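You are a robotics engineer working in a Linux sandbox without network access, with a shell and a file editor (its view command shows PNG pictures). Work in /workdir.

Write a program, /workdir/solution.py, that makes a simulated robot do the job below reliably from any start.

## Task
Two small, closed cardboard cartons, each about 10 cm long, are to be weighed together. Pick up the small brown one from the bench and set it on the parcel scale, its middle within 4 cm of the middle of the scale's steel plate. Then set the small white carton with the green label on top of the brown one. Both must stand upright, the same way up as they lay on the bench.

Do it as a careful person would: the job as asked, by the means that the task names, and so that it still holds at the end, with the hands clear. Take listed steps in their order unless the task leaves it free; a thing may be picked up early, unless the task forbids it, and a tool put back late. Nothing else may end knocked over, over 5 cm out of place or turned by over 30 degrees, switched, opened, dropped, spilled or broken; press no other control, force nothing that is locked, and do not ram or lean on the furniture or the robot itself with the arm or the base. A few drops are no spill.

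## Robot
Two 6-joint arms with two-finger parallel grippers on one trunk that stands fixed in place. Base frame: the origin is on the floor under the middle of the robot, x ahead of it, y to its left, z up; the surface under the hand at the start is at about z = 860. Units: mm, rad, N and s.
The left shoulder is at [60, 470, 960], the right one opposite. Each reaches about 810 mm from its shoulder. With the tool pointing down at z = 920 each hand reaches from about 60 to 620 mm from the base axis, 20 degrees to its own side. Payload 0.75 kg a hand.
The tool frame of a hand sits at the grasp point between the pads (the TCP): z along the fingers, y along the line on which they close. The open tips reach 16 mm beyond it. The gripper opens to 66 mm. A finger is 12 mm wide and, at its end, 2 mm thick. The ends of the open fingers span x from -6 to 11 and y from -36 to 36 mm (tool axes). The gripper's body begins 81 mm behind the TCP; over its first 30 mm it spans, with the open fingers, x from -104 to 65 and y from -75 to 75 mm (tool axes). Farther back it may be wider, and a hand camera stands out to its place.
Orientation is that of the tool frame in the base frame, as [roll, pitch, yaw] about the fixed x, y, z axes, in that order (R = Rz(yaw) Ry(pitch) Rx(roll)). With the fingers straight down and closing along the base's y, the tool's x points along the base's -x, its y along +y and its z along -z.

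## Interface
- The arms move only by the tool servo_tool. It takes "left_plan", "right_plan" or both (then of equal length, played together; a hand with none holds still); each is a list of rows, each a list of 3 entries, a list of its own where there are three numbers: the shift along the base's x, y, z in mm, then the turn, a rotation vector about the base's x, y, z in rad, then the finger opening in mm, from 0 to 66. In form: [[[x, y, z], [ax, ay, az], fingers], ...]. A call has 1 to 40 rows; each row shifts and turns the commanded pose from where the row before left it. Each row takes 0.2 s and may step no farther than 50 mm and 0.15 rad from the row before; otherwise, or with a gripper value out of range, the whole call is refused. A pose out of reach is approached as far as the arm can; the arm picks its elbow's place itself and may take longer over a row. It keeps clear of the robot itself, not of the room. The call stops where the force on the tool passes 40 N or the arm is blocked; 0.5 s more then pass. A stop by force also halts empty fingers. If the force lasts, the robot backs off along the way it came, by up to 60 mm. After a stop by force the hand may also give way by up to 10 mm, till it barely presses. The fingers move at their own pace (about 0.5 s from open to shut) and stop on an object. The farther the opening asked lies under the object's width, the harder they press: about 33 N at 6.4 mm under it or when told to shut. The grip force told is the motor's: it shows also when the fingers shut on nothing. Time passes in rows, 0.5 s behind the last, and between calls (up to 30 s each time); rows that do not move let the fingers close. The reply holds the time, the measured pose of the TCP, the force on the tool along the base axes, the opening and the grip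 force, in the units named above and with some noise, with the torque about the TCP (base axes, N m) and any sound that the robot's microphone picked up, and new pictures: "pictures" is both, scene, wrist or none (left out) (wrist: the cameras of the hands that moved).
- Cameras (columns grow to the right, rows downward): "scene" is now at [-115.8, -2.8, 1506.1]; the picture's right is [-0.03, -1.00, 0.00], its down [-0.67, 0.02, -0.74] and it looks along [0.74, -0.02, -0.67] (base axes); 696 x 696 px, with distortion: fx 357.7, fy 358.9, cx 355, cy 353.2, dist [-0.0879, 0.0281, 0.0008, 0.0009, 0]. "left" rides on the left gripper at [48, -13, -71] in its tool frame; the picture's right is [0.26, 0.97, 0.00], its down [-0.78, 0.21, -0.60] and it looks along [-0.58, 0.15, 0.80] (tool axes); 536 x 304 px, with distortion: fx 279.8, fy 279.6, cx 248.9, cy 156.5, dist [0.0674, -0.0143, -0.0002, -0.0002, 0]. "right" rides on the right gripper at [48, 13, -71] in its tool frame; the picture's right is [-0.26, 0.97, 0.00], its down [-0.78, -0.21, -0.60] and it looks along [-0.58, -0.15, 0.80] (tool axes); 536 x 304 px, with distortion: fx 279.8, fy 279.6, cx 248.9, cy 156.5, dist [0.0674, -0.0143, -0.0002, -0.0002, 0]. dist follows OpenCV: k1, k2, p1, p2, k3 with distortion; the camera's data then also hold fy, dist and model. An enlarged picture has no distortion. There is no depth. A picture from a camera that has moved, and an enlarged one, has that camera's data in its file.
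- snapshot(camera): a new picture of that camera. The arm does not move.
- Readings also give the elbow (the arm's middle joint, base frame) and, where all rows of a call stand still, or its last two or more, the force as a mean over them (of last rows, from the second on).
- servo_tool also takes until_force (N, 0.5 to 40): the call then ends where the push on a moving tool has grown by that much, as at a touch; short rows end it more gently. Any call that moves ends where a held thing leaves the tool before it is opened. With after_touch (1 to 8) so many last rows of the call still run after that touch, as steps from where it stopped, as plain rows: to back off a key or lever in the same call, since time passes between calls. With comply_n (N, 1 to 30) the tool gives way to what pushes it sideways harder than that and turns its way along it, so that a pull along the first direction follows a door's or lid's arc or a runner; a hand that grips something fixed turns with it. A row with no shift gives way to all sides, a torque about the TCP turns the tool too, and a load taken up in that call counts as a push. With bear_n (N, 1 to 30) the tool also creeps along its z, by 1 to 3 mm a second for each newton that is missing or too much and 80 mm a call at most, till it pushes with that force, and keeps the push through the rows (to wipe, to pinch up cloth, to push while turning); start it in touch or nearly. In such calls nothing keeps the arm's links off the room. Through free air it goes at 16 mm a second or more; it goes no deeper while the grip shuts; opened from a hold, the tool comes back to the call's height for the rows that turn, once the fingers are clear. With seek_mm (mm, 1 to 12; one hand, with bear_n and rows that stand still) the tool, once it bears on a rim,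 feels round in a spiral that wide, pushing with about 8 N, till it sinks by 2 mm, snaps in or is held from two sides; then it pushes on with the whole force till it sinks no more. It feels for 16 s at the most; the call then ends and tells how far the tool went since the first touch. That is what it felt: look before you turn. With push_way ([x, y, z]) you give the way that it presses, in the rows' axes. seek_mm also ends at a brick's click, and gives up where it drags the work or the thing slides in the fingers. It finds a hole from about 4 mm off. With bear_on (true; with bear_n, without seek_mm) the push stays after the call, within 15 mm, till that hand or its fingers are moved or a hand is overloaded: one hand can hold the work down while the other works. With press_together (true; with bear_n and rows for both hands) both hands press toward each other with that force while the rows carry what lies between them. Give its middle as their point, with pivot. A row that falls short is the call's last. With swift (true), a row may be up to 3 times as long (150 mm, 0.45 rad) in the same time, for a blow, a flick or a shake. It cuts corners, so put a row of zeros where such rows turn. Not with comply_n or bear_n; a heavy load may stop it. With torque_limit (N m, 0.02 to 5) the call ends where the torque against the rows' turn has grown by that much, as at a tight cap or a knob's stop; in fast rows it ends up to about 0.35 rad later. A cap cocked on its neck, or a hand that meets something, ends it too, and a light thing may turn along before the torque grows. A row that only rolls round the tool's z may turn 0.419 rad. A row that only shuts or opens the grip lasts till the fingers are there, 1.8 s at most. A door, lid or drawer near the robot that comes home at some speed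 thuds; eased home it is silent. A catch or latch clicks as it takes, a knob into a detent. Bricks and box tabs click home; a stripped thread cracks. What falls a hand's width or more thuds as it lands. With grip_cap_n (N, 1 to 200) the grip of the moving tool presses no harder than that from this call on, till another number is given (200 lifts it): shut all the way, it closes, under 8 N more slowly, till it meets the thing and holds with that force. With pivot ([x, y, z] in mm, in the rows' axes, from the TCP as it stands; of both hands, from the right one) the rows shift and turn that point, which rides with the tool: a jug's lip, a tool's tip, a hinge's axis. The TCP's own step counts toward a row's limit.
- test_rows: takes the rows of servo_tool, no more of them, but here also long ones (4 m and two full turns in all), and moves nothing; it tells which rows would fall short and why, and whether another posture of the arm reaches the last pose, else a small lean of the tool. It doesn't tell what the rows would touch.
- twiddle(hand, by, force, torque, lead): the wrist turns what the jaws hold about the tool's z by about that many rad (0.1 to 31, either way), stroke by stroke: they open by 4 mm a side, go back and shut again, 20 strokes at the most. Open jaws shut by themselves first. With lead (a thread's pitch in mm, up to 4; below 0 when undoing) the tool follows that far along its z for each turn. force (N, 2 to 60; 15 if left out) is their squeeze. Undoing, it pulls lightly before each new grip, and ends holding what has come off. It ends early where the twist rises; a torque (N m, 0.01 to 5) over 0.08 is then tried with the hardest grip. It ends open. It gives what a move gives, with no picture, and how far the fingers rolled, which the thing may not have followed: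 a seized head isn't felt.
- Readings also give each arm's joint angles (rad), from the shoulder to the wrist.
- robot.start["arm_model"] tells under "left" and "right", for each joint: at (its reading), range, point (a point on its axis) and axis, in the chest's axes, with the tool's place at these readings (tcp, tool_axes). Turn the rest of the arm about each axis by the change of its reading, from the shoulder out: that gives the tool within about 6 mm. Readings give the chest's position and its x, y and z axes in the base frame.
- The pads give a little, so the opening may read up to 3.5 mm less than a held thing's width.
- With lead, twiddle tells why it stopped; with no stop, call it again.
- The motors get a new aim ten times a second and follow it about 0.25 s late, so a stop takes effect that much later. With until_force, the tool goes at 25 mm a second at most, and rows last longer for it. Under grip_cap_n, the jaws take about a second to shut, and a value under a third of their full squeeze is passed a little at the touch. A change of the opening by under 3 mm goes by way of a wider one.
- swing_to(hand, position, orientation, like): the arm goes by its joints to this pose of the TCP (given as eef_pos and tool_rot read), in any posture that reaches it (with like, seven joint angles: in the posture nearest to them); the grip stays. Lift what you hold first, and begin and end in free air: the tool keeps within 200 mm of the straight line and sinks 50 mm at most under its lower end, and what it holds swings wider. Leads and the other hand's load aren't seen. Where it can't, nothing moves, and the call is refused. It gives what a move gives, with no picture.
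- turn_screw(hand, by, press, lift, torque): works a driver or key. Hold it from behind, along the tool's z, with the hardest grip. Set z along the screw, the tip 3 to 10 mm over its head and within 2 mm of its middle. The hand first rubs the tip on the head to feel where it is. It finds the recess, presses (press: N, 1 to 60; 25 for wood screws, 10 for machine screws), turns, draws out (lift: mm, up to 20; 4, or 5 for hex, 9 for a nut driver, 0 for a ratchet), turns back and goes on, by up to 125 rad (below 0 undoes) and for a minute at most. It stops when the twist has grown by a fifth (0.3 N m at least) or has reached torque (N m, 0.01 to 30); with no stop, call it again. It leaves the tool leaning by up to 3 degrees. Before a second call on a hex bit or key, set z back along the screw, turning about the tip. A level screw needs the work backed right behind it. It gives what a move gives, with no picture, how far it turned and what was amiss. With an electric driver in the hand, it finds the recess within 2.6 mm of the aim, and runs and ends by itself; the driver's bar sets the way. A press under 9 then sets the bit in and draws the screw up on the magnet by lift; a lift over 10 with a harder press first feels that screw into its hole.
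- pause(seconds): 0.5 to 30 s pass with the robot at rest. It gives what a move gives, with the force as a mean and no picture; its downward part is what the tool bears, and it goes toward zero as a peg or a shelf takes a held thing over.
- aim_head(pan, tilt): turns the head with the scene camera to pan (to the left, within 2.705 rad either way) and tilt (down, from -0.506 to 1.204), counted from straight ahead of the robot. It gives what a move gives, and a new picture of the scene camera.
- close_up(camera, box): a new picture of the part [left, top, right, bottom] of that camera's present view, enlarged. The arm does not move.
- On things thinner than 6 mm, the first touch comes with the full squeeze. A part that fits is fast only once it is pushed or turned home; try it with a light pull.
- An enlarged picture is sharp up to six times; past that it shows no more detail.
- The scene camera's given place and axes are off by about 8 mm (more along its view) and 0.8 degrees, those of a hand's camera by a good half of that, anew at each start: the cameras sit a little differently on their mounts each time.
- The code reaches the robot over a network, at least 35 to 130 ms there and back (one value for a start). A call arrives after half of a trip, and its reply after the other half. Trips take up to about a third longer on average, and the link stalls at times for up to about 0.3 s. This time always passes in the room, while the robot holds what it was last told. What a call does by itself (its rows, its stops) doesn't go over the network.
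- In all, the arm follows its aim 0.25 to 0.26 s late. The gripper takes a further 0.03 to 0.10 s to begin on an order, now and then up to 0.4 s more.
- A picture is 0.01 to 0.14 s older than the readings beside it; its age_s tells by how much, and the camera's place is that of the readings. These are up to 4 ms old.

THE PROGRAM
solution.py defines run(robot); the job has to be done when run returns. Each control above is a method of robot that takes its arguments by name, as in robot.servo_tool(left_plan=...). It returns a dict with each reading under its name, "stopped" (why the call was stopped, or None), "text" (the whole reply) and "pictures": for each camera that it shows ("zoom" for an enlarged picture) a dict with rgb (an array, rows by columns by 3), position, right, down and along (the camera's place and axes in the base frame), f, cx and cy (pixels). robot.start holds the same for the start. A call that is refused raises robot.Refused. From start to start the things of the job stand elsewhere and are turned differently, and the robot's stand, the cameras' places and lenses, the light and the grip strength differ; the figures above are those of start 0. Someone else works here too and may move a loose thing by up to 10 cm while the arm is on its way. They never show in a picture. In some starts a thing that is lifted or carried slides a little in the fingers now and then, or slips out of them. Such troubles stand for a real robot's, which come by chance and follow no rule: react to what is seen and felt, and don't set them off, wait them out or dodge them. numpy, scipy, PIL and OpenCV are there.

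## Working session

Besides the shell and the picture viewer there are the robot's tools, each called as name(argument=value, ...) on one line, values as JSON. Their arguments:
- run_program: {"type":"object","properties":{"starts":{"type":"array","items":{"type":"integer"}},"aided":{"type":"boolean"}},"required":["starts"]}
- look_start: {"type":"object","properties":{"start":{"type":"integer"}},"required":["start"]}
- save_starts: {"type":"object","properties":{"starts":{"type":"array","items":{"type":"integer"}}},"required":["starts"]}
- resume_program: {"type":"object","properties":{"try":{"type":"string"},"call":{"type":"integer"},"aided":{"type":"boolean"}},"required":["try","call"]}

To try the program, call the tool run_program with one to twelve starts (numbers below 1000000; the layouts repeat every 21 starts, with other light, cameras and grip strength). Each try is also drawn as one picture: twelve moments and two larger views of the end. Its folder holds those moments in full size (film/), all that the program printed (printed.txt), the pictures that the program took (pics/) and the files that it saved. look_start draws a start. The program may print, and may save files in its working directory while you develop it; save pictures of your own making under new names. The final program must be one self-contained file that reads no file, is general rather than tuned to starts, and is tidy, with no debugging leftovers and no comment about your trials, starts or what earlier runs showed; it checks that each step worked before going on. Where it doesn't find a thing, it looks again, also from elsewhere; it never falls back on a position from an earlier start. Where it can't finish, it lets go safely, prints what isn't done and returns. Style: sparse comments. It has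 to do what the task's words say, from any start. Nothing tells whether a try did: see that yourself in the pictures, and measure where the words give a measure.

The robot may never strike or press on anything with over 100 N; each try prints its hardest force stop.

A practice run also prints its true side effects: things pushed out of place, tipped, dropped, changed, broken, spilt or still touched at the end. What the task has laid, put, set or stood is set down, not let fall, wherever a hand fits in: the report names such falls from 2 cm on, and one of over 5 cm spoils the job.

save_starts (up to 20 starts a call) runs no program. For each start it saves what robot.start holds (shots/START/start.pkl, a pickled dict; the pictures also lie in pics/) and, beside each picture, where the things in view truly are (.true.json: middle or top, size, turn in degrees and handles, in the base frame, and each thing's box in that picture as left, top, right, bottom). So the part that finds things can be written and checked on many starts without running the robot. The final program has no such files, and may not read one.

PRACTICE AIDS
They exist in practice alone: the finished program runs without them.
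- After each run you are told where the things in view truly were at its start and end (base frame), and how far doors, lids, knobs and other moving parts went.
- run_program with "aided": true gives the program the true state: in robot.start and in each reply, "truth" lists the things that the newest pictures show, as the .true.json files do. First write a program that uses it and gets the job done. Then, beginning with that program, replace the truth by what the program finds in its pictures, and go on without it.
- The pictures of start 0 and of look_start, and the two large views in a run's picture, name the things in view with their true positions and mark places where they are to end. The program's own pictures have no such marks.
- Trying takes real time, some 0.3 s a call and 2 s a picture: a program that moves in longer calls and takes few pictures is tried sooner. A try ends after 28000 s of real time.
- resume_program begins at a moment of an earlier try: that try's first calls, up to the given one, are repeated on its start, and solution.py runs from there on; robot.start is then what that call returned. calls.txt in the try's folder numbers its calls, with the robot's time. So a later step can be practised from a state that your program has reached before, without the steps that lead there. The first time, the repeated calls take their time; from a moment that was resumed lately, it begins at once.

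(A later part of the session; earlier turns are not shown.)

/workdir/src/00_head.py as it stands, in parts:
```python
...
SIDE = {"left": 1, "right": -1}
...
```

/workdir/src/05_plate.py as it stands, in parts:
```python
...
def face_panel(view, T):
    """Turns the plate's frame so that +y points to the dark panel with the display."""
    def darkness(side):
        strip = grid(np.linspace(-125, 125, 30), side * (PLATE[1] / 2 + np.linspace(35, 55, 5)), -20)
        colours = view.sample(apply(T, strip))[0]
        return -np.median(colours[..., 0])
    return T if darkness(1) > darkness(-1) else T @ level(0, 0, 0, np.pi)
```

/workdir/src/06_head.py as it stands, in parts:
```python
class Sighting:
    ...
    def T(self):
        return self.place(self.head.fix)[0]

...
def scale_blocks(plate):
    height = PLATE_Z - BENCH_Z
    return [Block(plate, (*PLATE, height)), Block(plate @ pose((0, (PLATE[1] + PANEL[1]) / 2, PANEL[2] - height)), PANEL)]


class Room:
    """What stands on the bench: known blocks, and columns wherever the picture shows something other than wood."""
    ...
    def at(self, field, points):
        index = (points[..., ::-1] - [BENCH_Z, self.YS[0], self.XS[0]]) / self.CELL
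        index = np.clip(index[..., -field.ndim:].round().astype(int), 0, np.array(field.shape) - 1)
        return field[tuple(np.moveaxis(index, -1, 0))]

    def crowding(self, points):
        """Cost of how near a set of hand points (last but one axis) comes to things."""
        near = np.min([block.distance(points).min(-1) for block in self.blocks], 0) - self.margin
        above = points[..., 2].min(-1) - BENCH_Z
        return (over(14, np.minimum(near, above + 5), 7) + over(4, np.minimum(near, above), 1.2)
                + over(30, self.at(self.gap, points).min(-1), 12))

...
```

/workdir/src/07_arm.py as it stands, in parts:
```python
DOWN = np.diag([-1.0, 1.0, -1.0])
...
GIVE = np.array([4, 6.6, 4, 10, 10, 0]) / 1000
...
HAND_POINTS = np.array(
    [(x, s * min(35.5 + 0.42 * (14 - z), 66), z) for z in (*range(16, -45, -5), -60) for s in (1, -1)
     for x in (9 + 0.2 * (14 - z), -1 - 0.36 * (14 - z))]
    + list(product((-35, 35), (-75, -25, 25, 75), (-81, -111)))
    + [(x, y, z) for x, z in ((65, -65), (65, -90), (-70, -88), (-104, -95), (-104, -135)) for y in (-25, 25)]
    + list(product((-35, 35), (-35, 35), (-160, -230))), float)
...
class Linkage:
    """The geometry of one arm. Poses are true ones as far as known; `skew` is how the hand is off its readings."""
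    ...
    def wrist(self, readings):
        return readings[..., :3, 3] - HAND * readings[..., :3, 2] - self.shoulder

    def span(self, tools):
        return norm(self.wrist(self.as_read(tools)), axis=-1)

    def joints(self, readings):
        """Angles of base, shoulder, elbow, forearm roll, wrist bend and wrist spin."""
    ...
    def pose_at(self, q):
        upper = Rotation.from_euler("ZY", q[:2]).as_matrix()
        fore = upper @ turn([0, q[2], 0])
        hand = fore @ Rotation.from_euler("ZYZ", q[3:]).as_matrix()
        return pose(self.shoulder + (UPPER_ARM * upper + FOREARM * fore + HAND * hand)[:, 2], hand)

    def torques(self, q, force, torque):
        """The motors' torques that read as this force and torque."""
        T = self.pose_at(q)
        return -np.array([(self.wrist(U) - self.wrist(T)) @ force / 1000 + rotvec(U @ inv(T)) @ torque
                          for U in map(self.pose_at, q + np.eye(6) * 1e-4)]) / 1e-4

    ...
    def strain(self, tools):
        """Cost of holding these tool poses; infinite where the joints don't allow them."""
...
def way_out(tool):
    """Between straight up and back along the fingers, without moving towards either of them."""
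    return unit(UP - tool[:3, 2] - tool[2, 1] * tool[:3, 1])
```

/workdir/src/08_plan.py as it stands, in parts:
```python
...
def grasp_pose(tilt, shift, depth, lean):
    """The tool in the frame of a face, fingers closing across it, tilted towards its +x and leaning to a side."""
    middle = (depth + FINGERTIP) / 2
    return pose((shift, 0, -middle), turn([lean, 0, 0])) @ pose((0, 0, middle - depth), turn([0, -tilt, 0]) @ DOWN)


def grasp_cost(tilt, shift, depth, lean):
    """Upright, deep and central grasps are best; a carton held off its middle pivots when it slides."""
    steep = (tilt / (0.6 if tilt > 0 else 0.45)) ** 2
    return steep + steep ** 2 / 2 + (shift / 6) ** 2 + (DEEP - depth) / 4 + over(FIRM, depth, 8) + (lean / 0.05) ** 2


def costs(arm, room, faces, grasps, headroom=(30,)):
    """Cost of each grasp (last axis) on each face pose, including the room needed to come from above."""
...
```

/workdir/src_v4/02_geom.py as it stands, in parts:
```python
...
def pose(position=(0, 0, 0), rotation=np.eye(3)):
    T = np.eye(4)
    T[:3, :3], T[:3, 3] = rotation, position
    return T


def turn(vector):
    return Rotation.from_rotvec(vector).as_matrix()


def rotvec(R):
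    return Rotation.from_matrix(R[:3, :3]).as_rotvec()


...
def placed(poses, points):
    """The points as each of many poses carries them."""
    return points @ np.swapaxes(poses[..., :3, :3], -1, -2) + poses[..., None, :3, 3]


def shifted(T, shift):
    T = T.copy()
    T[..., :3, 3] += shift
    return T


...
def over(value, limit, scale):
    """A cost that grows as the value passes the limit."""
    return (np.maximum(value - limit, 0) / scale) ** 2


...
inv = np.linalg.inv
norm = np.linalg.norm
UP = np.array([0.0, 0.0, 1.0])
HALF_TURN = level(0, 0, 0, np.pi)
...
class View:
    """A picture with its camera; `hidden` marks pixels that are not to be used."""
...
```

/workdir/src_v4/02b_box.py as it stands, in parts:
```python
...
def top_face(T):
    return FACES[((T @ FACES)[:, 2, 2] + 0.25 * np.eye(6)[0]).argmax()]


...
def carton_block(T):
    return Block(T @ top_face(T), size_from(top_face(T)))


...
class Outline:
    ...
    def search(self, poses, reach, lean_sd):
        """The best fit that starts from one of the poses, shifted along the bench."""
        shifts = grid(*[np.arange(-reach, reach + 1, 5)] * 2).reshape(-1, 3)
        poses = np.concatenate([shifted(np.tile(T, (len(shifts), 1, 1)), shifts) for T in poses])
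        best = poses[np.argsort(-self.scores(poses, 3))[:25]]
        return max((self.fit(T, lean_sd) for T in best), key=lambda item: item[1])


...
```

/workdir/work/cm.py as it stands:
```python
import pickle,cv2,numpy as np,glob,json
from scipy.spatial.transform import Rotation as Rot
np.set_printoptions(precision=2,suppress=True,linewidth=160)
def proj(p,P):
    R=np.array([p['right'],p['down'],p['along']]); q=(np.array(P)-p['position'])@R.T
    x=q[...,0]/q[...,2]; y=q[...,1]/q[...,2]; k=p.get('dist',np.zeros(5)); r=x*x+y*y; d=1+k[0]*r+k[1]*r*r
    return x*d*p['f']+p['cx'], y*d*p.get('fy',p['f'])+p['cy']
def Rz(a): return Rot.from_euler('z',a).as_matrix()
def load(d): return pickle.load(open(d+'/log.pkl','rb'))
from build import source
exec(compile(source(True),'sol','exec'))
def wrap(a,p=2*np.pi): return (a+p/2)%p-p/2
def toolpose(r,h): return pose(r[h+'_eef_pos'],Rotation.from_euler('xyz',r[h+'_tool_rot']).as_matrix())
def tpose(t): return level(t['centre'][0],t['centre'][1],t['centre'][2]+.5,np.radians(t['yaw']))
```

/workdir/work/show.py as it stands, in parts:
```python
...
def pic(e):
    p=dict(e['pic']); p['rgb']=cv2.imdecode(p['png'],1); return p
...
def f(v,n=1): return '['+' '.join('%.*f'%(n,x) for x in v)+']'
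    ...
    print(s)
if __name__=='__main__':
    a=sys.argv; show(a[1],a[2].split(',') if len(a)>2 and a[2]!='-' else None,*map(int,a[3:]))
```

```bash
cd /workdir && cat > work/c1.py <<'E'
import sys; sys.path.insert(0,'work')
from show import *
d,c=sys.argv[1].split(':'); c=int(c); L=load('runs/'+d.replace('/','_start'))
m=[e for e in L if e['tag']=='move' and e['call']==c][0]
sc=[e for e in L if e['tag']=='scene' and e['call']<=c][-1]; pl=[e for e in L if e['tag']=='plate' and e['call']<=c][-1]
fo=[e for e in L if e['tag']=='found' and e['call']<=c][-2:]
v=View(pic(sc)); v.T=fo[-1]['fix']@v.T
C=[e.get('place',e['T']) for e in fo]; T=m['lid']; other=max(C,key=lambda U:norm(U[:3,3]-T[:3,3]))
P=pl['T'].copy(); P[2,3]=916; P=face_panel(v,P)
arms={n:Linkage(SIDE[n]) for n in SIDE}; A=arms[m['arm']]; A.skew=m['skew']
room=Room(v,scale_blocks(P)+[carton_block(other)],[carton_block(U).corners for U in C]+[placed(pose((230,520*s,1080),DOWN),HAND_POINTS) for s in(1,-1)])
if __name__=='__main__':
  print(np.degrees(rotvec(A.skew)))
  for flip in(0,1):
    F=T@top_face(T)@(HALF_TURN if flip else np.eye(4))
    for t in range(-35,56,10):
        s='flip%d t%3d'%(flip,t)
        for l in(0,.1,.2):
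            best=None
            for sg in(1,-1):
                g=(np.radians(t),0,18,l*sg); tool=F@grasp_pose(*g)
                if best is None or A.span(tool)<A.span(best[1]): best=g,tool
            g,tool=best; cl=placed(tool[None],HAND_POINTS)
            s+=' | sp%3d/%3d st%4.1f g%4.1f cr%4.1f+%3.1f tot%4.1f'%(A.span(tool),A.span(shifted(tool,42/way_out(tool)[2]*way_out(tool))),A.strain(tool[None])[0],grasp_cost(*g),room.crowding(cl)[0],over(30,room.at(room.gap,cl+50*UP).min(),15),costs(A,room,F[None],grasp_pose(*g)[None])[0,0]+grasp_cost(*g))
        if 'inf |' in s and s.endswith('inf'): continue
        print(s)
E
python work/c1.py 021/27:209
```

```text
[ 2.73 -1.28 -2.33]
flip0 t -5 | sp627/638 st inf g 0.0 cr 0.7+0.4 tot inf | sp609/616 st inf g 4.0 cr 0.0+0.3 tot inf | sp591/594 st 6.6 g16.0 cr 0.4+0.0 tot26.1
flip0 t  5 | sp616/625 st inf g 0.0 cr 0.7+1.8 tot inf | sp597/603 st inf g 4.0 cr 0.1+0.4 tot inf | sp578/580 st 4.0 g16.0 cr 0.6+0.0 tot22.0
flip0 t 15 | sp605/613 st inf g 0.2 cr 6.2+4.0 tot inf | sp586/591 st 5.6 g 4.2 cr 1.9+1.8 tot15.8 | sp568/569 st 2.3 g16.2 cr 4.6+1.8 tot25.3
flip0 t 25 | sp595/602 st 7.5 g 0.7 cr 6.3+4.0 tot22.0 | sp577/581 st 3.8 g 4.7 cr 0.9+4.0 tot14.6 | sp560/559 st 1.3 g16.7 cr 5.5+4.0 tot27.6
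flip0 t 35 | sp586/593 st 5.5 g 1.6 cr 6.3+4.0 tot19.5 | sp570/573 st 2.7 g 5.6 cr 3.0+4.0 tot15.8 | sp554/552 st 0.8 g17.6 cr 4.3+4.0 tot26.7
flip0 t 45 | sp580/585 st 4.2 g 3.2 cr 6.2+4.0 tot18.8 | sp566/567 st 2.0 g 7.2 cr 6.4+4.0 tot19.8 | sp552/548 st 0.6 g19.2 cr 7.5+4.0 tot31.3
flip0 t 55 | sp575/578 st 3.4 g 5.8 cr 6.2+4.0 tot20.1 | sp563/563 st 1.7 g 9.8 cr 6.3+4.0 tot22.0 | sp552/547 st 0.6 g21.8 cr 6.7+4.0 tot33.2
flip1 t-35 | sp586/593 st 5.5 g 3.5 cr 6.2+4.0 tot21.4 | sp570/573 st 2.7 g 7.5 cr 2.8+4.0 tot17.5 | sp554/552 st 0.8 g19.5 cr 1.8+4.0 tot26.2
flip1 t-25 | sp595/602 st 7.5 g 1.4 cr 6.2+4.0 tot22.7 | sp577/581 st 3.8 g 5.4 cr 0.7+4.0 tot15.1 | sp560/559 st 1.3 g17.4 cr 3.0+4.0 tot25.8
flip1 t-15 | sp605/613 st inf g 0.4 cr 6.2+4.0 tot inf | sp586/591 st 5.6 g 4.4 cr 1.8+1.8 tot15.8 | sp568/569 st 2.3 g16.4 cr 3.1+1.8 tot24.1
flip1 t -5 | sp616/625 st inf g 0.0 cr 2.8+1.8 tot inf | sp597/603 st inf g 4.0 cr 0.7+0.4 tot inf | sp578/580 st 4.0 g16.0 cr 0.4+0.0 tot21.8
flip1 t  5 | sp627/638 st inf g 0.0 cr 2.8+1.8 tot inf | sp609/616 st inf g 4.0 cr 0.5+0.4 tot inf | sp591/594 st 6.6 g16.0 cr 0.6+0.0 tot26.2
```

```bash
cd /workdir && cat > work/g4.py <<'E'
import sys; sys.path.insert(0,'work')
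from show import *
d=sys.argv[1]; lo,hi=map(int,sys.argv[2:4]); L=load('runs/'+d.replace('/','_start'))
for e in L:
    if e['tag']=='play' and lo<=e['call']<=hi:
        A=Linkage(SIDE[e['arm']]); q=A.joints(e['reading']); c=A.joints(e['command']); a=A.joints(e['aim'])
        print(e['call'],'aim',f(a,2),'cmd',f(c,2),'got',f(q,2),'rd',f(np.array(e['joints'])[[1,3]]+[.196,-.196],2),'sp %.1f %.1f %.1f'%tuple(norm(A.wrist(e[k])) for k in('aim','command','reading')),'dz cmd-got %.0f'%(e['command']-e['reading'])[2,3])
E
python work/g4.py 021/27 222 231; echo; python work/g4.py 021/27 243 252; echo;  python work/g4.py 021/27 328 336; grep -E "^(22[3-7]|33[0-3]) " runs/021_start27/calls.txt
```

```text
223 aim [-0.25 1.06 0.36 -0.36 1.54 -1.81] cmd [-0.23 1.08 0.40 -0.38 1.51 -1.81] got [-0.23 1.19 0.13 -0.37 1.69 -1.85] rd [1.19 0.14] sp 596.0 593.9 604.6 dz cmd-got -10
225 aim [-0.25 0.98 0.56 -0.36 1.41 -1.75] cmd [-0.24 0.83 0.68 -0.36 1.28 -1.71] got [-0.24 0.92 0.56 -0.35 1.40 -1.73] rd [0.92 0.55] sp 582.5 570.9 582.6 dz cmd-got 14
227 aim [-0.26 0.96 0.65 -0.34 1.33 -1.74] cmd [-0.26 0.86 0.77 -0.36 1.21 -1.71] got [-0.26 0.92 0.68 -0.34 1.32 -1.74] rd [0.93 0.67] sp 574.4 561.2 571.7 dz cmd-got 7
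229 aim [-0.26 0.99 0.63 -0.34 1.32 -1.74] cmd [-0.26 0.95 0.72 -0.36 1.22 -1.72] got [-0.26 0.98 0.65 -0.34 1.32 -1.74] rd [0.98 0.65] sp 576.3 566.5 574.6 dz cmd-got -7
230 aim [-0.26 0.99 0.63 -0.34 1.32 -1.74] cmd [-0.26 0.96 0.71 -0.36 1.23 -1.72] got [-0.26 0.98 0.64 -0.34 1.31 -1.74] rd [0.98 0.64] sp 576.3 567.7 575.2 dz cmd-got -7
231 aim [-0.26 0.99 0.63 -0.34 1.32 -1.74] cmd [-0.26 0.96 0.71 -0.36 1.23 -1.72] got [-0.26 0.99 0.63 -0.34 1.32 -1.74] rd [0.99 0.63] sp 576.3 568.4 576.2 dz cmd-got -7

243 aim [-0.27 1.03 0.54 -0.34 1.36 -1.77] cmd [-0.27 0.96 0.62 -0.36 1.27 -1.74] got [-0.27 1.04 0.52 -0.35 1.37 -1.76] rd [1.05 0.52] sp 583.7 576.9 585.5 dz cmd-got 20
245 aim [-0.27 1.03 0.53 -0.34 1.37 -1.77] cmd [-0.26 0.95 0.64 -0.36 1.27 -1.75] got [-0.27 1.04 0.52 -0.34 1.38 -1.77] rd [1.04 0.52] sp 584.4 575.2 585.5 dz cmd-got 17
246 aim [-0.26 1.02 0.52 -0.34 1.39 -1.78] cmd [-0.26 0.94 0.62 -0.35 1.29 -1.75] got [-0.27 1.03 0.49 -0.34 1.41 -1.78] rd [1.04 0.49] sp 585.8 576.6 587.6 dz cmd-got 20
247 aim [-0.26 1.02 0.50 -0.34 1.42 -1.78] cmd [-0.26 0.92 0.62 -0.35 1.30 -1.76] got [-0.26 1.02 0.49 -0.34 1.41 -1.78] rd [1.02 0.49] sp 587.3 576.9 587.7 dz cmd-got 19
248 aim [-0.26 1.01 0.47 -0.34 1.44 -1.79] cmd [-0.26 0.92 0.59 -0.35 1.33 -1.76] got [-0.26 1.02 0.46 -0.34 1.44 -1.79] rd [1.02 0.46] sp 589.0 580.1 589.8 dz cmd-got 22
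249 aim [-0.25 1.01 0.38 -0.34 1.53 -1.81] cmd [-0.25 0.96 0.49 -0.35 1.42 -1.79] got [-0.26 1.04 0.32 -0.34 1.56 -1.82] rd [1.04 0.32] sp 595.0 587.7 598.3 dz cmd-got -6
250 aim [0.37 -0.41 1.85 -0.07 1.70 0.31] cmd [0.37 -0.49 1.96 -0.08 1.58 0.34] got [-0.25 0.98 0.41 -0.34 1.51 -1.80] rd [0.98 0.41] sp 364.8 336.6 593.0 dz cmd-got 59
251 aim [-0.25 0.93 0.36 -0.34 1.61 -1.83] cmd [-0.25 0.82 0.48 -0.35 1.49 -1.81] got [-0.25 0.93 0.46 -0.35 1.46 -1.79] rd [0.93 0.46] sp 596.0 588.8 590.1 dz cmd-got 54
252 aim [0.37 -0.41 1.85 -0.07 1.70 0.31] cmd [0.37 -0.49 1.96 -0.08 1.57 0.34] got [0.38 -0.48 1.97 -0.09 1.59 0.35] rd [-0.48 1.97] sp 364.8 336.6 335.3 dz cmd-got 2

329 aim [-0.17 1.09 0.36 -0.55 1.53 -1.72] cmd [-0.15 1.10 0.41 -0.57 1.49 -1.72] got [-0.15 1.18 0.20 -0.56 1.63 -1.77] rd [1.18 0.21] sp 596.0 593.4 602.7 dz cmd-got -7
331 aim [-0.19 1.05 0.47 -0.52 1.44 -1.68] cmd [-0.19 0.93 0.59 -0.53 1.32 -1.63] got [-0.19 1.03 0.44 -0.51 1.44 -1.67] rd [1.03 0.45] sp 589.2 579.4 591.1 dz cmd-got 16
333 aim [-0.19 1.03 0.56 -0.53 1.37 -1.64] cmd [-0.19 0.92 0.69 -0.55 1.25 -1.60] got [-0.19 1.03 0.56 -0.53 1.36 -1.64] rd [1.03 0.55] sp 582.1 570.7 582.7 dz cmd-got 25
335 aim [-0.19 1.04 0.59 -0.54 1.33 -1.63] cmd [-0.20 0.97 0.71 -0.56 1.21 -1.59] got [-0.19 1.03 0.59 -0.54 1.32 -1.62] rd [1.03 0.59] sp 580.2 568.3 579.8 dz cmd-got 4
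336 aim [-0.19 1.04 0.59 -0.54 1.33 -1.63] cmd [-0.20 0.97 0.70 -0.56 1.23 -1.60] got [-0.20 1.03 0.59 -0.54 1.31 -1.62] rd [1.03 0.59] sp 580.2 569.6 579.3 dz cmd-got 8
223 345.9 s servo_tool
224 346.6 s servo_tool
225 348.9 s servo_tool
226 349.7 s servo_tool
227 351.0 s servo_tool
330 499.6 s servo_tool
331 502.0 s servo_tool
332 503.3 s servo_tool
333 504.4 s servo_tool
```

```bash
cd /workdir && cat > work/j9.py <<'E'
import sys,re; sys.path.insert(0,'work')
from show import *
import glob
data=[]
for d in sorted(glob.glob('runs/01[6-9]_start*')+glob.glob('runs/02[01]_start*')):
    for e in load(d):
        if e['tag']=='play' and not e['stopped']:
            m=re.search(e['arm']+r'_wrist_torque: (\[.*?\])',e['text'])
            A=Linkage(SIDE[e['arm']]); q=A.joints(e['reading'])
            eff=A.torques(q,np.array(e['force']),np.array(eval(m.group(1))))
            data.append((d,e['arm'],e['call'],q,eff,e['command'],e['reading'],e['gap']))
pickle.dump(data,open('work/j9.pkl','wb')); print(len(data))
E
python work/j9.py; cat > work/j10.py <<'E'
import sys; sys.path.insert(0,'work')
from show import *
data=pickle.load(open('work/j9.pkl','rb'))
def frame(A,q,kind):
    T=A.pose_at(q)
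    if kind=='tool': return T[:3,:3]
    if kind=='az': return turn([0,0,q[0]])
    if kind=='base': return np.eye(3)
    if kind=='ray':
        w=A.wrist(T); return turn([0,0,q[0]])@turn([0,-np.arctan2(w[2],norm(w[:2])),0])
res={}
for kind,point in(('joint',0),('tool',0),('az',0),('base',0),('ray',0),('az',200),('ray',200)):
  for g0,g1 in((.65,.9),(.5,.9),(.8,1)):
    st={}; E=[]
    for d,arm,c,q,eff,cmd,rd,gap in data:
        A=Linkage(SIDE[arm]); s,qb=st.get((d,arm),(np.zeros(6),None))
        B=pose((0,0,-point))
        if kind=='joint':
            P=A.pose_at(q+s+GIVE*eff); m=A.joints(cmd)-q-GIVE*eff
        else:
            F=A.pose_at(q+GIVE*eff)@B; R=frame(A,q,kind); C=cmd@B
            P=pose(F[:3,3]+R@s[:3],turn(R@s[3:])@F[:3,:3])@inv(B); m=np.r_[R.T@(C-F)[:3,3],R.T@rotvec(C@inv(F))]
        far=qb is None or norm(q-qb)>.3
        E.append([far,q[2],norm((P-cmd)[:3,3]),norm(rotvec(P@inv(cmd)))*1e3])
        s=s+(g1 if far else g0)*(m-s)
        if kind=='joint': s=s.clip(-.12,.12)
        st[d,arm]=s,q
    E=np.array(E); o='%s%d g%.2f'%(kind,point,g0)
    for name,k in(('near',(E[:,0]==0)&(E[:,1]>.6)),('near-str',(E[:,0]==0)&(E[:,1]<=.6)),('far',E[:,0]==1)):
        o+=' | %s n%d pos %.1f/%.1f/%.1f rot %.0f/%.0f'%(name,k.sum(),*np.percentile(E[k,2],[50,90,99]),*np.percentile(E[k,3],[50,90]))
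    print(o)
E
python work/j10.py
```

```text
4264
joint0 g0.65 | near n3315 pos 1.9/4.6/11.4 rot 6/14 | near-str n133 pos 2.5/8.3/66.6 rot 8/27 | far n816 pos 5.1/13.9/23.7 rot 16/39
joint0 g0.50 | near n3315 pos 2.0/4.6/11.0 rot 6/15 | near-str n133 pos 2.6/8.1/66.4 rot 8/26 | far n816 pos 5.1/13.9/23.5 rot 16/39
joint0 g0.80 | near n3315 pos 1.9/4.6/11.7 rot 6/13 | near-str n133 pos 2.7/8.3/67.9 rot 8/28 | far n816 pos 4.9/14.8/26.2 rot 16/41
tool0 g0.65 | near n3315 pos 1.9/4.4/10.3 rot 6/13 | near-str n133 pos 2.4/7.4/62.1 rot 8/21 | far n816 pos 5.3/11.7/17.3 rot 14/27
tool0 g0.50 | near n3315 pos 2.0/4.4/10.0 rot 6/14 | near-str n133 pos 2.4/7.1/62.4 rot 8/22 | far n816 pos 5.3/11.7/17.2 rot 14/27
tool0 g0.80 | near n3315 pos 1.9/4.4/10.7 rot 6/13 | near-str n133 pos 2.5/7.0/64.0 rot 7/19 | far n816 pos 5.4/12.0/18.9 rot 14/27
az0 g0.65 | near n3315 pos 1.9/4.4/10.3 rot 6/13 | near-str n133 pos 2.5/7.4/62.5 rot 7/21 | far n816 pos 5.4/12.2/17.0 rot 14/31
az0 g0.50 | near n3315 pos 2.0/4.4/10.0 rot 6/14 | near-str n133 pos 2.5/7.1/62.9 rot 8/22 | far n816 pos 5.4/12.3/16.8 rot 14/31
az0 g0.80 | near n3315 pos 1.9/4.4/10.7 rot 6/13 | near-str n133 pos 2.5/7.0/64.3 rot 7/19 | far n816 pos 5.3/12.7/18.2 rot 14/31
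base0 g0.65 | near n3315 pos 1.9/4.4/10.3 rot 6/13 | near-str n133 pos 2.5/7.4/62.4 rot 8/21 | far n816 pos 5.4/12.1/17.0 rot 15/42
base0 g0.50 | near n3315 pos 2.0/4.4/10.0 rot 6/14 | near-str n133 pos 2.5/7.1/62.8 rot 8/22 | far n816 pos 5.3/12.2/16.8 rot 15/42
base0 g0.80 | near n3315 pos 1.9/4.4/10.7 rot 6/13 | near-str n133 pos 2.5/7.0/64.3 rot 7/19 | far n816 pos 5.3/12.6/18.4 rot 15/43
ray0 g0.65 | near n3315 pos 1.9/4.4/10.3 rot 6/13 | near-str n133 pos 2.5/7.4/62.2 rot 7/22 | far n816 pos 5.5/12.3/17.2 rot 14/33
ray0 g0.50 | near n3315 pos 2.0/4.4/10.0 rot 6/14 | near-str n133 pos 2.5/7.0/62.6 rot 8/22 | far n816 pos 5.5/12.5/17.1 rot 14/33
ray0 g0.80 | near n3315 pos 1.9/4.3/10.7 rot 6/13 | near-str n133 pos 2.4/7.0/64.0 rot 7/19 | far n816 pos 5.5/12.8/18.6 rot 15/34
az200 g0.65 | near n3315 pos 1.9/4.4/10.6 rot 6/13 | near-str n133 pos 2.6/7.4/63.2 rot 7/21 | far n816 pos 5.3/12.0/16.9 rot 14/31
az200 g0.50 | near n3315 pos 2.0/4.5/10.3 rot 6/14 | near-str n133 pos 2.5/7.3/63.5 rot 8/22 | far n816 pos 5.3/12.0/16.2 rot 14/31
az200 g0.80 | near n3315 pos 1.9/4.4/11.1 rot 6/13 | near-str n133 pos 2.5/7.3/64.5 rot 7/19 | far n816 pos 5.2/12.5/17.5 rot 14/31
ray200 g0.65 | near n3315 pos 1.9/4.4/10.6 rot 6/13 | near-str n133 pos 2.5/7.4/62.8 rot 7/22 | far n816 pos 5.2/11.7/17.3 rot 14/33
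ray200 g0.50 | near n3315 pos 2.0/4.5/10.2 rot 6/14 | near-str n133 pos 2.5/7.0/63.1 rot 8/22 | far n816 pos 5.2/11.7/17.3 rot 14/33
ray200 g0.80 | near n3315 pos 1.9/4.4/11.1 rot 6/13 | near-str n133 pos 2.5/7.2/64.2 rot 7/19 | far n816 pos 5.1/12.1/19.0 rot 15/34
```

```bash
cd /workdir && ls && wc -l src/* && cat src/07_arm.py
```

```text
pics
runs
shots
solution.py
src
src_v1
src_v2
src_v3
src_v4
start0
work
   29 src/00_head.py
   34 src/01_print.py
  111 src/02_geom.py
  162 src/02b_box.py
  201 src/03_lid.py
   83 src/04_handcam.py
   59 src/05_plate.py
  152 src/06_head.py
  318 src/07_arm.py
  124 src/08_plan.py
  346 src/09_main.py
 1619 total


DOWN = np.diag([-1.0, 1.0, -1.0])
UPPER_ARM, FOREARM, HAND = 305.9, 300.0, 200.0
REACH = 596.0
STRAIGHTEST, STRETCHED = 0.27, 0.8
# Per joint: its give in rad per N m, and the torques that overcome its friction in either sense.
GIVE = np.array([4, 6.6, 4, 10, 10, 0]) / 1000
FRICTION = np.array([[-0.45, -4.2, -1.9, -0.15, -0.37, -0.05], [0.35, 2.3, 1.4, 0.12, 0.37, 0.05]])
HAND_POINTS = np.array(
    [(x, s * min(35.5 + 0.42 * (14 - z), 66), z) for z in (*range(16, -45, -5), -60) for s in (1, -1)
     for x in (9 + 0.2 * (14 - z), -1 - 0.36 * (14 - z))]
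    + list(product((-35, 35), (-75, -25, 25, 75), (-81, -111)))
    + [(x, y, z) for x, z in ((65, -65), (65, -90), (-70, -88), (-104, -95), (-104, -135)) for y in (-25, 25)]
    + list(product((-35, 35), (-35, 35), (-160, -230))), float)


def in_turns(path):
    """Near full stretch, the friction of a rising shoulder and a folding elbow reads as 40 N, so they take turns."""
    fold = path[0][2]
    for i, (start, end) in enumerate(zip(path, path[1:]), 2):
        if fold > STRETCHED or end[2] < fold + 0.003 or end[1] > start[1]:
            fold = end[2]
            yield end
            continue
        for q in np.linspace(start, end, int(abs(end[2] - start[2]) / 0.06) + 2)[1:]:
            yield np.r_[q[0], q[1] - 0.004, fold - 0.004, q[3:]]
            if q[2] > fold + 0.03 or i == len(path):
                yield np.r_[q[:2], fold, q[3:]]
                yield q
                fold = q[2]


class Linkage:
    """The geometry of one arm. Poses are true ones as far as known; `skew` is how the hand is off its readings."""

    def __init__(self, side):
        self.shoulder = np.array([60.0, 470.0 * side, 960.0])
        self.skew = np.eye(3)

    def as_read(self, tools):
        tools = tools.copy()
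        tools[..., :3, :3] = self.skew.T @ tools[..., :3, :3]
        return tools

    def wrist(self, readings):
        return readings[..., :3, 3] - HAND * readings[..., :3, 2] - self.shoulder

    def span(self, tools):
        return norm(self.wrist(self.as_read(tools)), axis=-1)

    def joints(self, readings):
        """Angles of base, shoulder, elbow, forearm roll, wrist bend and wrist spin."""
        x, y, z = np.moveaxis(self.wrist(readings), -1, 0)
        fold = np.arccos(np.clip((x * x + y * y + z * z - UPPER_ARM ** 2 - FOREARM ** 2) / (2 * UPPER_ARM * FOREARM), -1, 1))
        pitch = np.arctan2(np.hypot(x, y), z) - np.arctan2(FOREARM * np.sin(fold), UPPER_ARM + FOREARM * np.cos(fold))
        azimuth = np.arctan2(y, x)
        ca, sa, c, s = [f(angle)[..., None] for angle in (azimuth, pitch + fold) for f in (np.cos, np.sin)]
        x, y, z = np.moveaxis(readings[..., :3, :3], -2, 0)
        x, y = ca * x + sa * y, ca * y - sa * x
        x, z = c * x - s * z, s * x + c * z
        return np.stack([azimuth, pitch, fold, np.arctan2(y[..., 2], x[..., 2]), np.arccos(z[..., 2].clip(-1, 1)),
                         np.arctan2(z[..., 1], -z[..., 0])], -1)

    def pose_at(self, q):
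        upper = Rotation.from_euler("ZY", q[:2]).as_matrix()
        fore = upper @ turn([0, q[2], 0])
        hand = fore @ Rotation.from_euler("ZYZ", q[3:]).as_matrix()
        return pose(self.shoulder + (UPPER_ARM * upper + FOREARM * fore + HAND * hand)[:, 2], hand)

    def torques(self, q, force, torque):
        """The motors' torques that read as this force and torque."""
        T = self.pose_at(q)
        return -np.array([(self.wrist(U) - self.wrist(T)) @ force / 1000 + rotvec(U @ inv(T)) @ torque
                          for U in map(self.pose_at, q + np.eye(6) * 1e-4)]) / 1e-4

    def friction(self, q):
        """The shoulder's friction grows with the weight on it."""
        return FRICTION * [1, (norm(self.wrist(self.pose_at(q))[:2]) + 70) / 570, 1, 1, 1, 1]

    def strain(self, tools):
        """Cost of holding these tool poses; infinite where the joints don't allow them."""
        span, q = self.span(tools), self.joints(self.as_read(tools))
        roll, bend, spin = q[..., 3], q[..., 4], abs(q[..., 5])
        # The hand stays bent down from the forearm, so that no way between two poses straightens the wrist.
        droop = np.arctan2(np.sin(bend) * np.cos(roll), np.cos(bend))
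        cost = over(span, 535, 22) + over(spin, 2, 0.6) + over(0.7, droop, 0.25) + over(bend, 1.7, 0.12)
        allowed = (span > 200) & (span < REACH + 0.1) & (droop > 0.35) & (bend < 2.06) & (spin < 2.85)
        return np.where(allowed, cost, np.inf)

    def can_hold(self, tools):
        return np.isfinite(self.strain(self.within_reach(tools)))

    def within_reach(self, tools):
        wrist = self.wrist(self.as_read(tools))
        out = norm(wrist[..., :2], axis=-1, keepdims=True)
        excess = (out - np.sqrt(REACH ** 2 - wrist[..., 2:] ** 2)).clip(0)
        return shifted(tools, -wrist * [1, 1, 0] * excess / out)

    def polar(self, T):
        wrist = self.wrist(T)
        azimuth = np.arctan2(wrist[1], wrist[0])
        angles = Rotation.from_matrix(turn([0, 0, -azimuth]) @ T[:3, :3] @ DOWN).as_euler("ZYX")
        return np.r_[azimuth, norm(wrist[:2]), wrist[2], angles]

    def sweep(self, start, end, bow):
        """Tool poses from start to end round the shoulder, drawn in by `bow` half-way."""
        s = np.linspace(0, 1, 160)
        q = self.polar(start) + np.outer(s, self.polar(end) - self.polar(start))
        q[:, 1] = np.maximum(q[:, 1] - bow * np.sin(np.pi * s), min(q[0, 1], q[-1, 1], 260))
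        tools = np.tile(np.eye(4), (len(s), 1, 1))
        tools[:, :3, :3] = Rotation.from_euler("ZYX", q[:, 3:] + q[:, :1] * [1, 0, 0]).as_matrix() @ DOWN
        wrist = np.c_[q[:, 1] * np.cos(q[:, 0]), q[:, 1] * np.sin(q[:, 0]), q[:, 2]]
        return shifted(tools, self.shoulder + wrist + HAND * tools[:, :3, 2])

    def route(self, start, end, room, load=np.zeros((0, 3))):
        """A way between two poses that rises over low things and passes tall ones."""
        if room is None:
            return self.sweep(start, end, 0)
        points = np.vstack([HAND_POINTS, load])
        routes = []
        for bow in (0, 50, 100, 160):
            tools = self.sweep(start, end, bow)
            cloud = placed(tools, points)
            lift = (room.height(cloud) + CLEARANCE - cloud[..., 2]).max(1).clip(0)
            run = np.r_[0, np.cumsum(norm(np.diff(cloud[..., :2], axis=0), axis=2).max(1))]
            lift = (lift - 1.2 * (abs(run - run[:, None]) - 12).clip(0)).max(1)
            tools = self.within_reach(shifted(tools, np.outer(lift, UP)))
            gap = room.at(room.gap, placed(tools, points)).min(1)
            rise, fall = [self.within_reach(shifted(np.tile(T, (20, 1, 1)), np.outer(np.linspace(0, up, 20), UP)))
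                          for T, up in ((start, lift[0]), (end, lift[-1]))]
            routes.append((over(45, gap, 1).mean() + bow / 5 + lift.mean() / 2,
                           np.concatenate([rise, tools, fall[::-1]])))
        return min(routes, key=lambda item: item[0])[1]


class Arm(Linkage):
    """Drives one arm. Each joint's command leads it by its sag and by the give that its friction takes."""

    def __init__(self, robot, name):
        super().__init__(SIDE[name])
        self.robot, self.name = robot, name
        self.home = pose((230, 520 * SIDE[name], 1080), DOWN)
        self.camera = HandCamera(SIDE[name])
        self.sag, self.stiffness = np.zeros(6), np.ones((2, 6))
        self.opening = OPEN
        self.read(robot.start)
        self.restart()
        self.camera.view(robot.start["pictures"][name], self.tool, self.gap)

    def read(self, reply):
        self.reply = reply
        self.reading = pose(reply[self.name + "_eef_pos"],
                            Rotation.from_euler("xyz", reply[self.name + "_tool_rot"]).as_matrix())
        self.gap = reply[self.name + "_finger_gap"]

    def restart(self):
        self.command, self.aim, self.sense = self.reading, self.reading, np.full(6, 0.5)

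    @property
    def tool(self):
        return pose(self.reading[:3, 3], self.skew @ self.reading[:3, :3])

    @property
    def target(self):
        return pose(self.aim[:3, 3], self.skew @ self.aim[:3, :3])

    @property
    def lag(self):
        return (self.aim - self.reading)[:3, 3]

    @property
    def parked(self):
        return norm((self.reading - self.home)[:3, 3]) < 40

    @property
    def holding(self):
        return self.opening == 0 and CARTON[2] - 7 < self.gap < CARTON[1] + 3.5

    def send(self, rows, **options):
        self.read(self.robot.servo_tool(**{self.name + "_plan": rows}, **options))
        trace(self, "play" if np.any(rows[0][0]) else "grip")  #DEV
        if self.reply["stopped"]:
            print(f"The {self.name} arm {self.reply['stopped']}")
            self.restart()
        return not self.reply["stopped"]

    def stand(self, rows, **options):
        self.send([[[0, 0, 0], [0, 0, 0], self.opening]] * rows, **options)

    def grip(self, opening):
        self.opening = opening
        self.stand(4)

    def play(self, tools, free=True):
        """Moves through the poses. Returns whether all rows ran."""
        aims = self.as_read(self.within_reach(np.asarray(tools)))
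        path = self.joints(np.concatenate([[self.reading], aims]))
        rows, last = [], path[0].copy()
        for q in in_turns(path) if self.holding else path[1:]:
            turning = abs(q - last) > 0.0015
            self.sense[turning], last[turning] = (q > last)[turning], q[turning]
            drag = (self.friction(q) * self.stiffness * [1 - self.sense, self.sense]).sum(0)
            lead = q + self.sag + GIVE * drag
            command = self.pose_at(np.r_[lead[:2], max(lead[2], STRAIGHTEST), lead[3:]])
            shift, spin = (command - self.command)[:3, 3], rotvec(command @ inv(self.command))
            n = int(max(norm(shift) / 48, norm(spin) / 0.14)) + 1
            rows += [[(shift / n).tolist(), (spin / n).tolist(), self.opening]] * n
            self.command = command
        self.aim = aims[-1]
        return all(self.send(rows[first:first + 40]) for first in range(0, len(rows), 40)) and self.learn(path[0], free)

    def learn(self, before, free):
        """Updates the sag from the motors' torques, and in free air the friction. Returns whether the arm followed."""
        q = self.joints(self.reading)
        effort = self.torques(q, self.reply[self.name + "_contact_force"], self.reply[self.name + "_wrist_torque"])
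        felt = self.pose_at(q + self.sag + GIVE * effort)
        if norm((felt - self.command)[:3, 3]) > 55 or norm(rotvec(felt @ inv(self.command))) > 0.2:
            print(f"The {self.name} arm fell short.")
            self.command, self.aim = felt, self.reading
            return False
        gain = 0.65 if norm(q - before) < 0.3 else 0.9
        self.sag = np.clip(self.sag + gain * (self.joints(self.command) - q - GIVE * effort - self.sag), -0.12, 0.12)
        if free:
            excess = effort / self.friction(q) - self.stiffness
            telling = (self.sense == [[0], [1]]) & ((excess > 0) | ((q - before) * [[-1], [1]] > 0.004))
            self.stiffness = np.clip(self.stiffness + 0.35 * excess * telling, 0.6, 1.6)
        return True

    def glide(self, target, free=True):
        """Straight to the target in one call."""
        start = self.target
        shift, spin = (target - start)[:3, 3], rotvec(target @ inv(start))
        n = int(max(norm(shift) / 12, norm(spin) / 0.05)) + 1
        return self.play([pose(start[:3, 3] + s * shift, turn(s * spin) @ start[:3, :3])
                          for s in np.arange(1, n + 1) / n], free)

    def settle(self, target, tolerance, tries):
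        """Goes to the target, and again until the hand is within the tolerance, given in tool axes."""
        for _ in range(tries):
            if not self.glide(target):
                return False
            if (abs(self.lag @ target[:3, :3]) < tolerance).all():
                break
        return True

    def press_on(self, target, step):
        """Straight to the target in steps. Returns False as soon as something holds the hand back."""
        shift = (target - self.target)[:3, 3]
        way, n = shift / norm(shift), int(norm(shift) / step) + 1
        return all(self.glide(shifted(target, -shift * left / n), free=False) and self.lag @ way < 7
                   for left in range(n - 1, -1, -1))

    def relax(self):
        self.sense[:] = 0.5
        self.play([self.tool], free=False)

    def follow(self, tools, speed, spin, longest=np.inf):
        """Along the poses, or the first `longest` rows' worth of them. Returns whether their end was reached."""
        turns = Rotation.from_matrix(tools[1:, :3, :3] @ np.swapaxes(tools[:-1, :3, :3], 1, 2)).magnitude()
        time = np.r_[0, np.cumsum(np.maximum(norm(np.diff(tools[:, :3, 3], axis=0), axis=1) / speed, turns / spin))]
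        end = time[-1] if time[-1] < 1.5 * longest else longest
        s = np.linspace(0, np.pi, int(end * np.pi / 2) + 3)[1:]
        rows = np.searchsorted(time, end * (1 - np.cos(s)) / 2).clip(0, len(tools) - 1)
        return self.play(tools[rows]) and end == time[-1]

    def travel(self, end, room):
        return self.follow(self.route(self.target, end, room), 42, 0.13)

    def park(self, room):
        for _ in range(4):
            if self.parked:
                return
            if not self.travel(self.home, room):
                self.glide(shifted(self.tool, 40 * UP))
        raise Failure(f"the {self.name} arm is blocked")

    def look(self):
        self.stand(1, pictures="wrist")
        return self.camera.view(self.reply["pictures"][self.name], self.tool, self.gap)

    def sight(self, carton, expected, reach):
        """Finds a carton of known orientation in the hand's picture and learns the hand's skew from it."""
        T = carton.locate(self.look(), expected, reach)
        if T is None:
            return None
        error = expected[:3, :3] @ T[:3, :3].T
        if norm(rotvec(error @ self.skew)) > 0.25:
            return None
        self.skew = error @ self.skew
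        return pose(self.reading[:3, 3] + error @ (T - self.reading)[:3, 3], expected[:3, :3])

    def inspect(self, carton, held):
        """The held carton's pose in the tool. It is measured anew where its lid shows, since it may slide."""
        if held[2, 2] > -0.3:
            return held
        T = carton.in_fingers(self.look(), self.tool @ held)
        trace(self, "inspect", match=carton.match, T=held if T is None else inv(self.tool) @ T, expected=held)  #DEV
        return held if T is None else inv(self.tool) @ T

    def set_down(self, held):
        """Lowers the held carton until something bears it."""
        T = self.target @ held
        self.press_on(shifted(self.target, (BENCH_Z - 35 + half_height(T) - T[2, 3]) * UP), 4)
        self.relax()

    def let_go(self, distance):
        """Opens the hand and draws it back."""
        if self.opening != OPEN:
            self.grip(OPEN)
        start = self.target
        for out in np.r_[5:40:9, distance]:
            self.glide(shifted(start, min(out, distance) * way_out(start)))


def way_out(tool):
    """Between straight up and back along the fingers, without moving towards either of them."""
    return unit(UP - tool[:3, 2] - tool[2, 1] * tool[:3, 1])
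```

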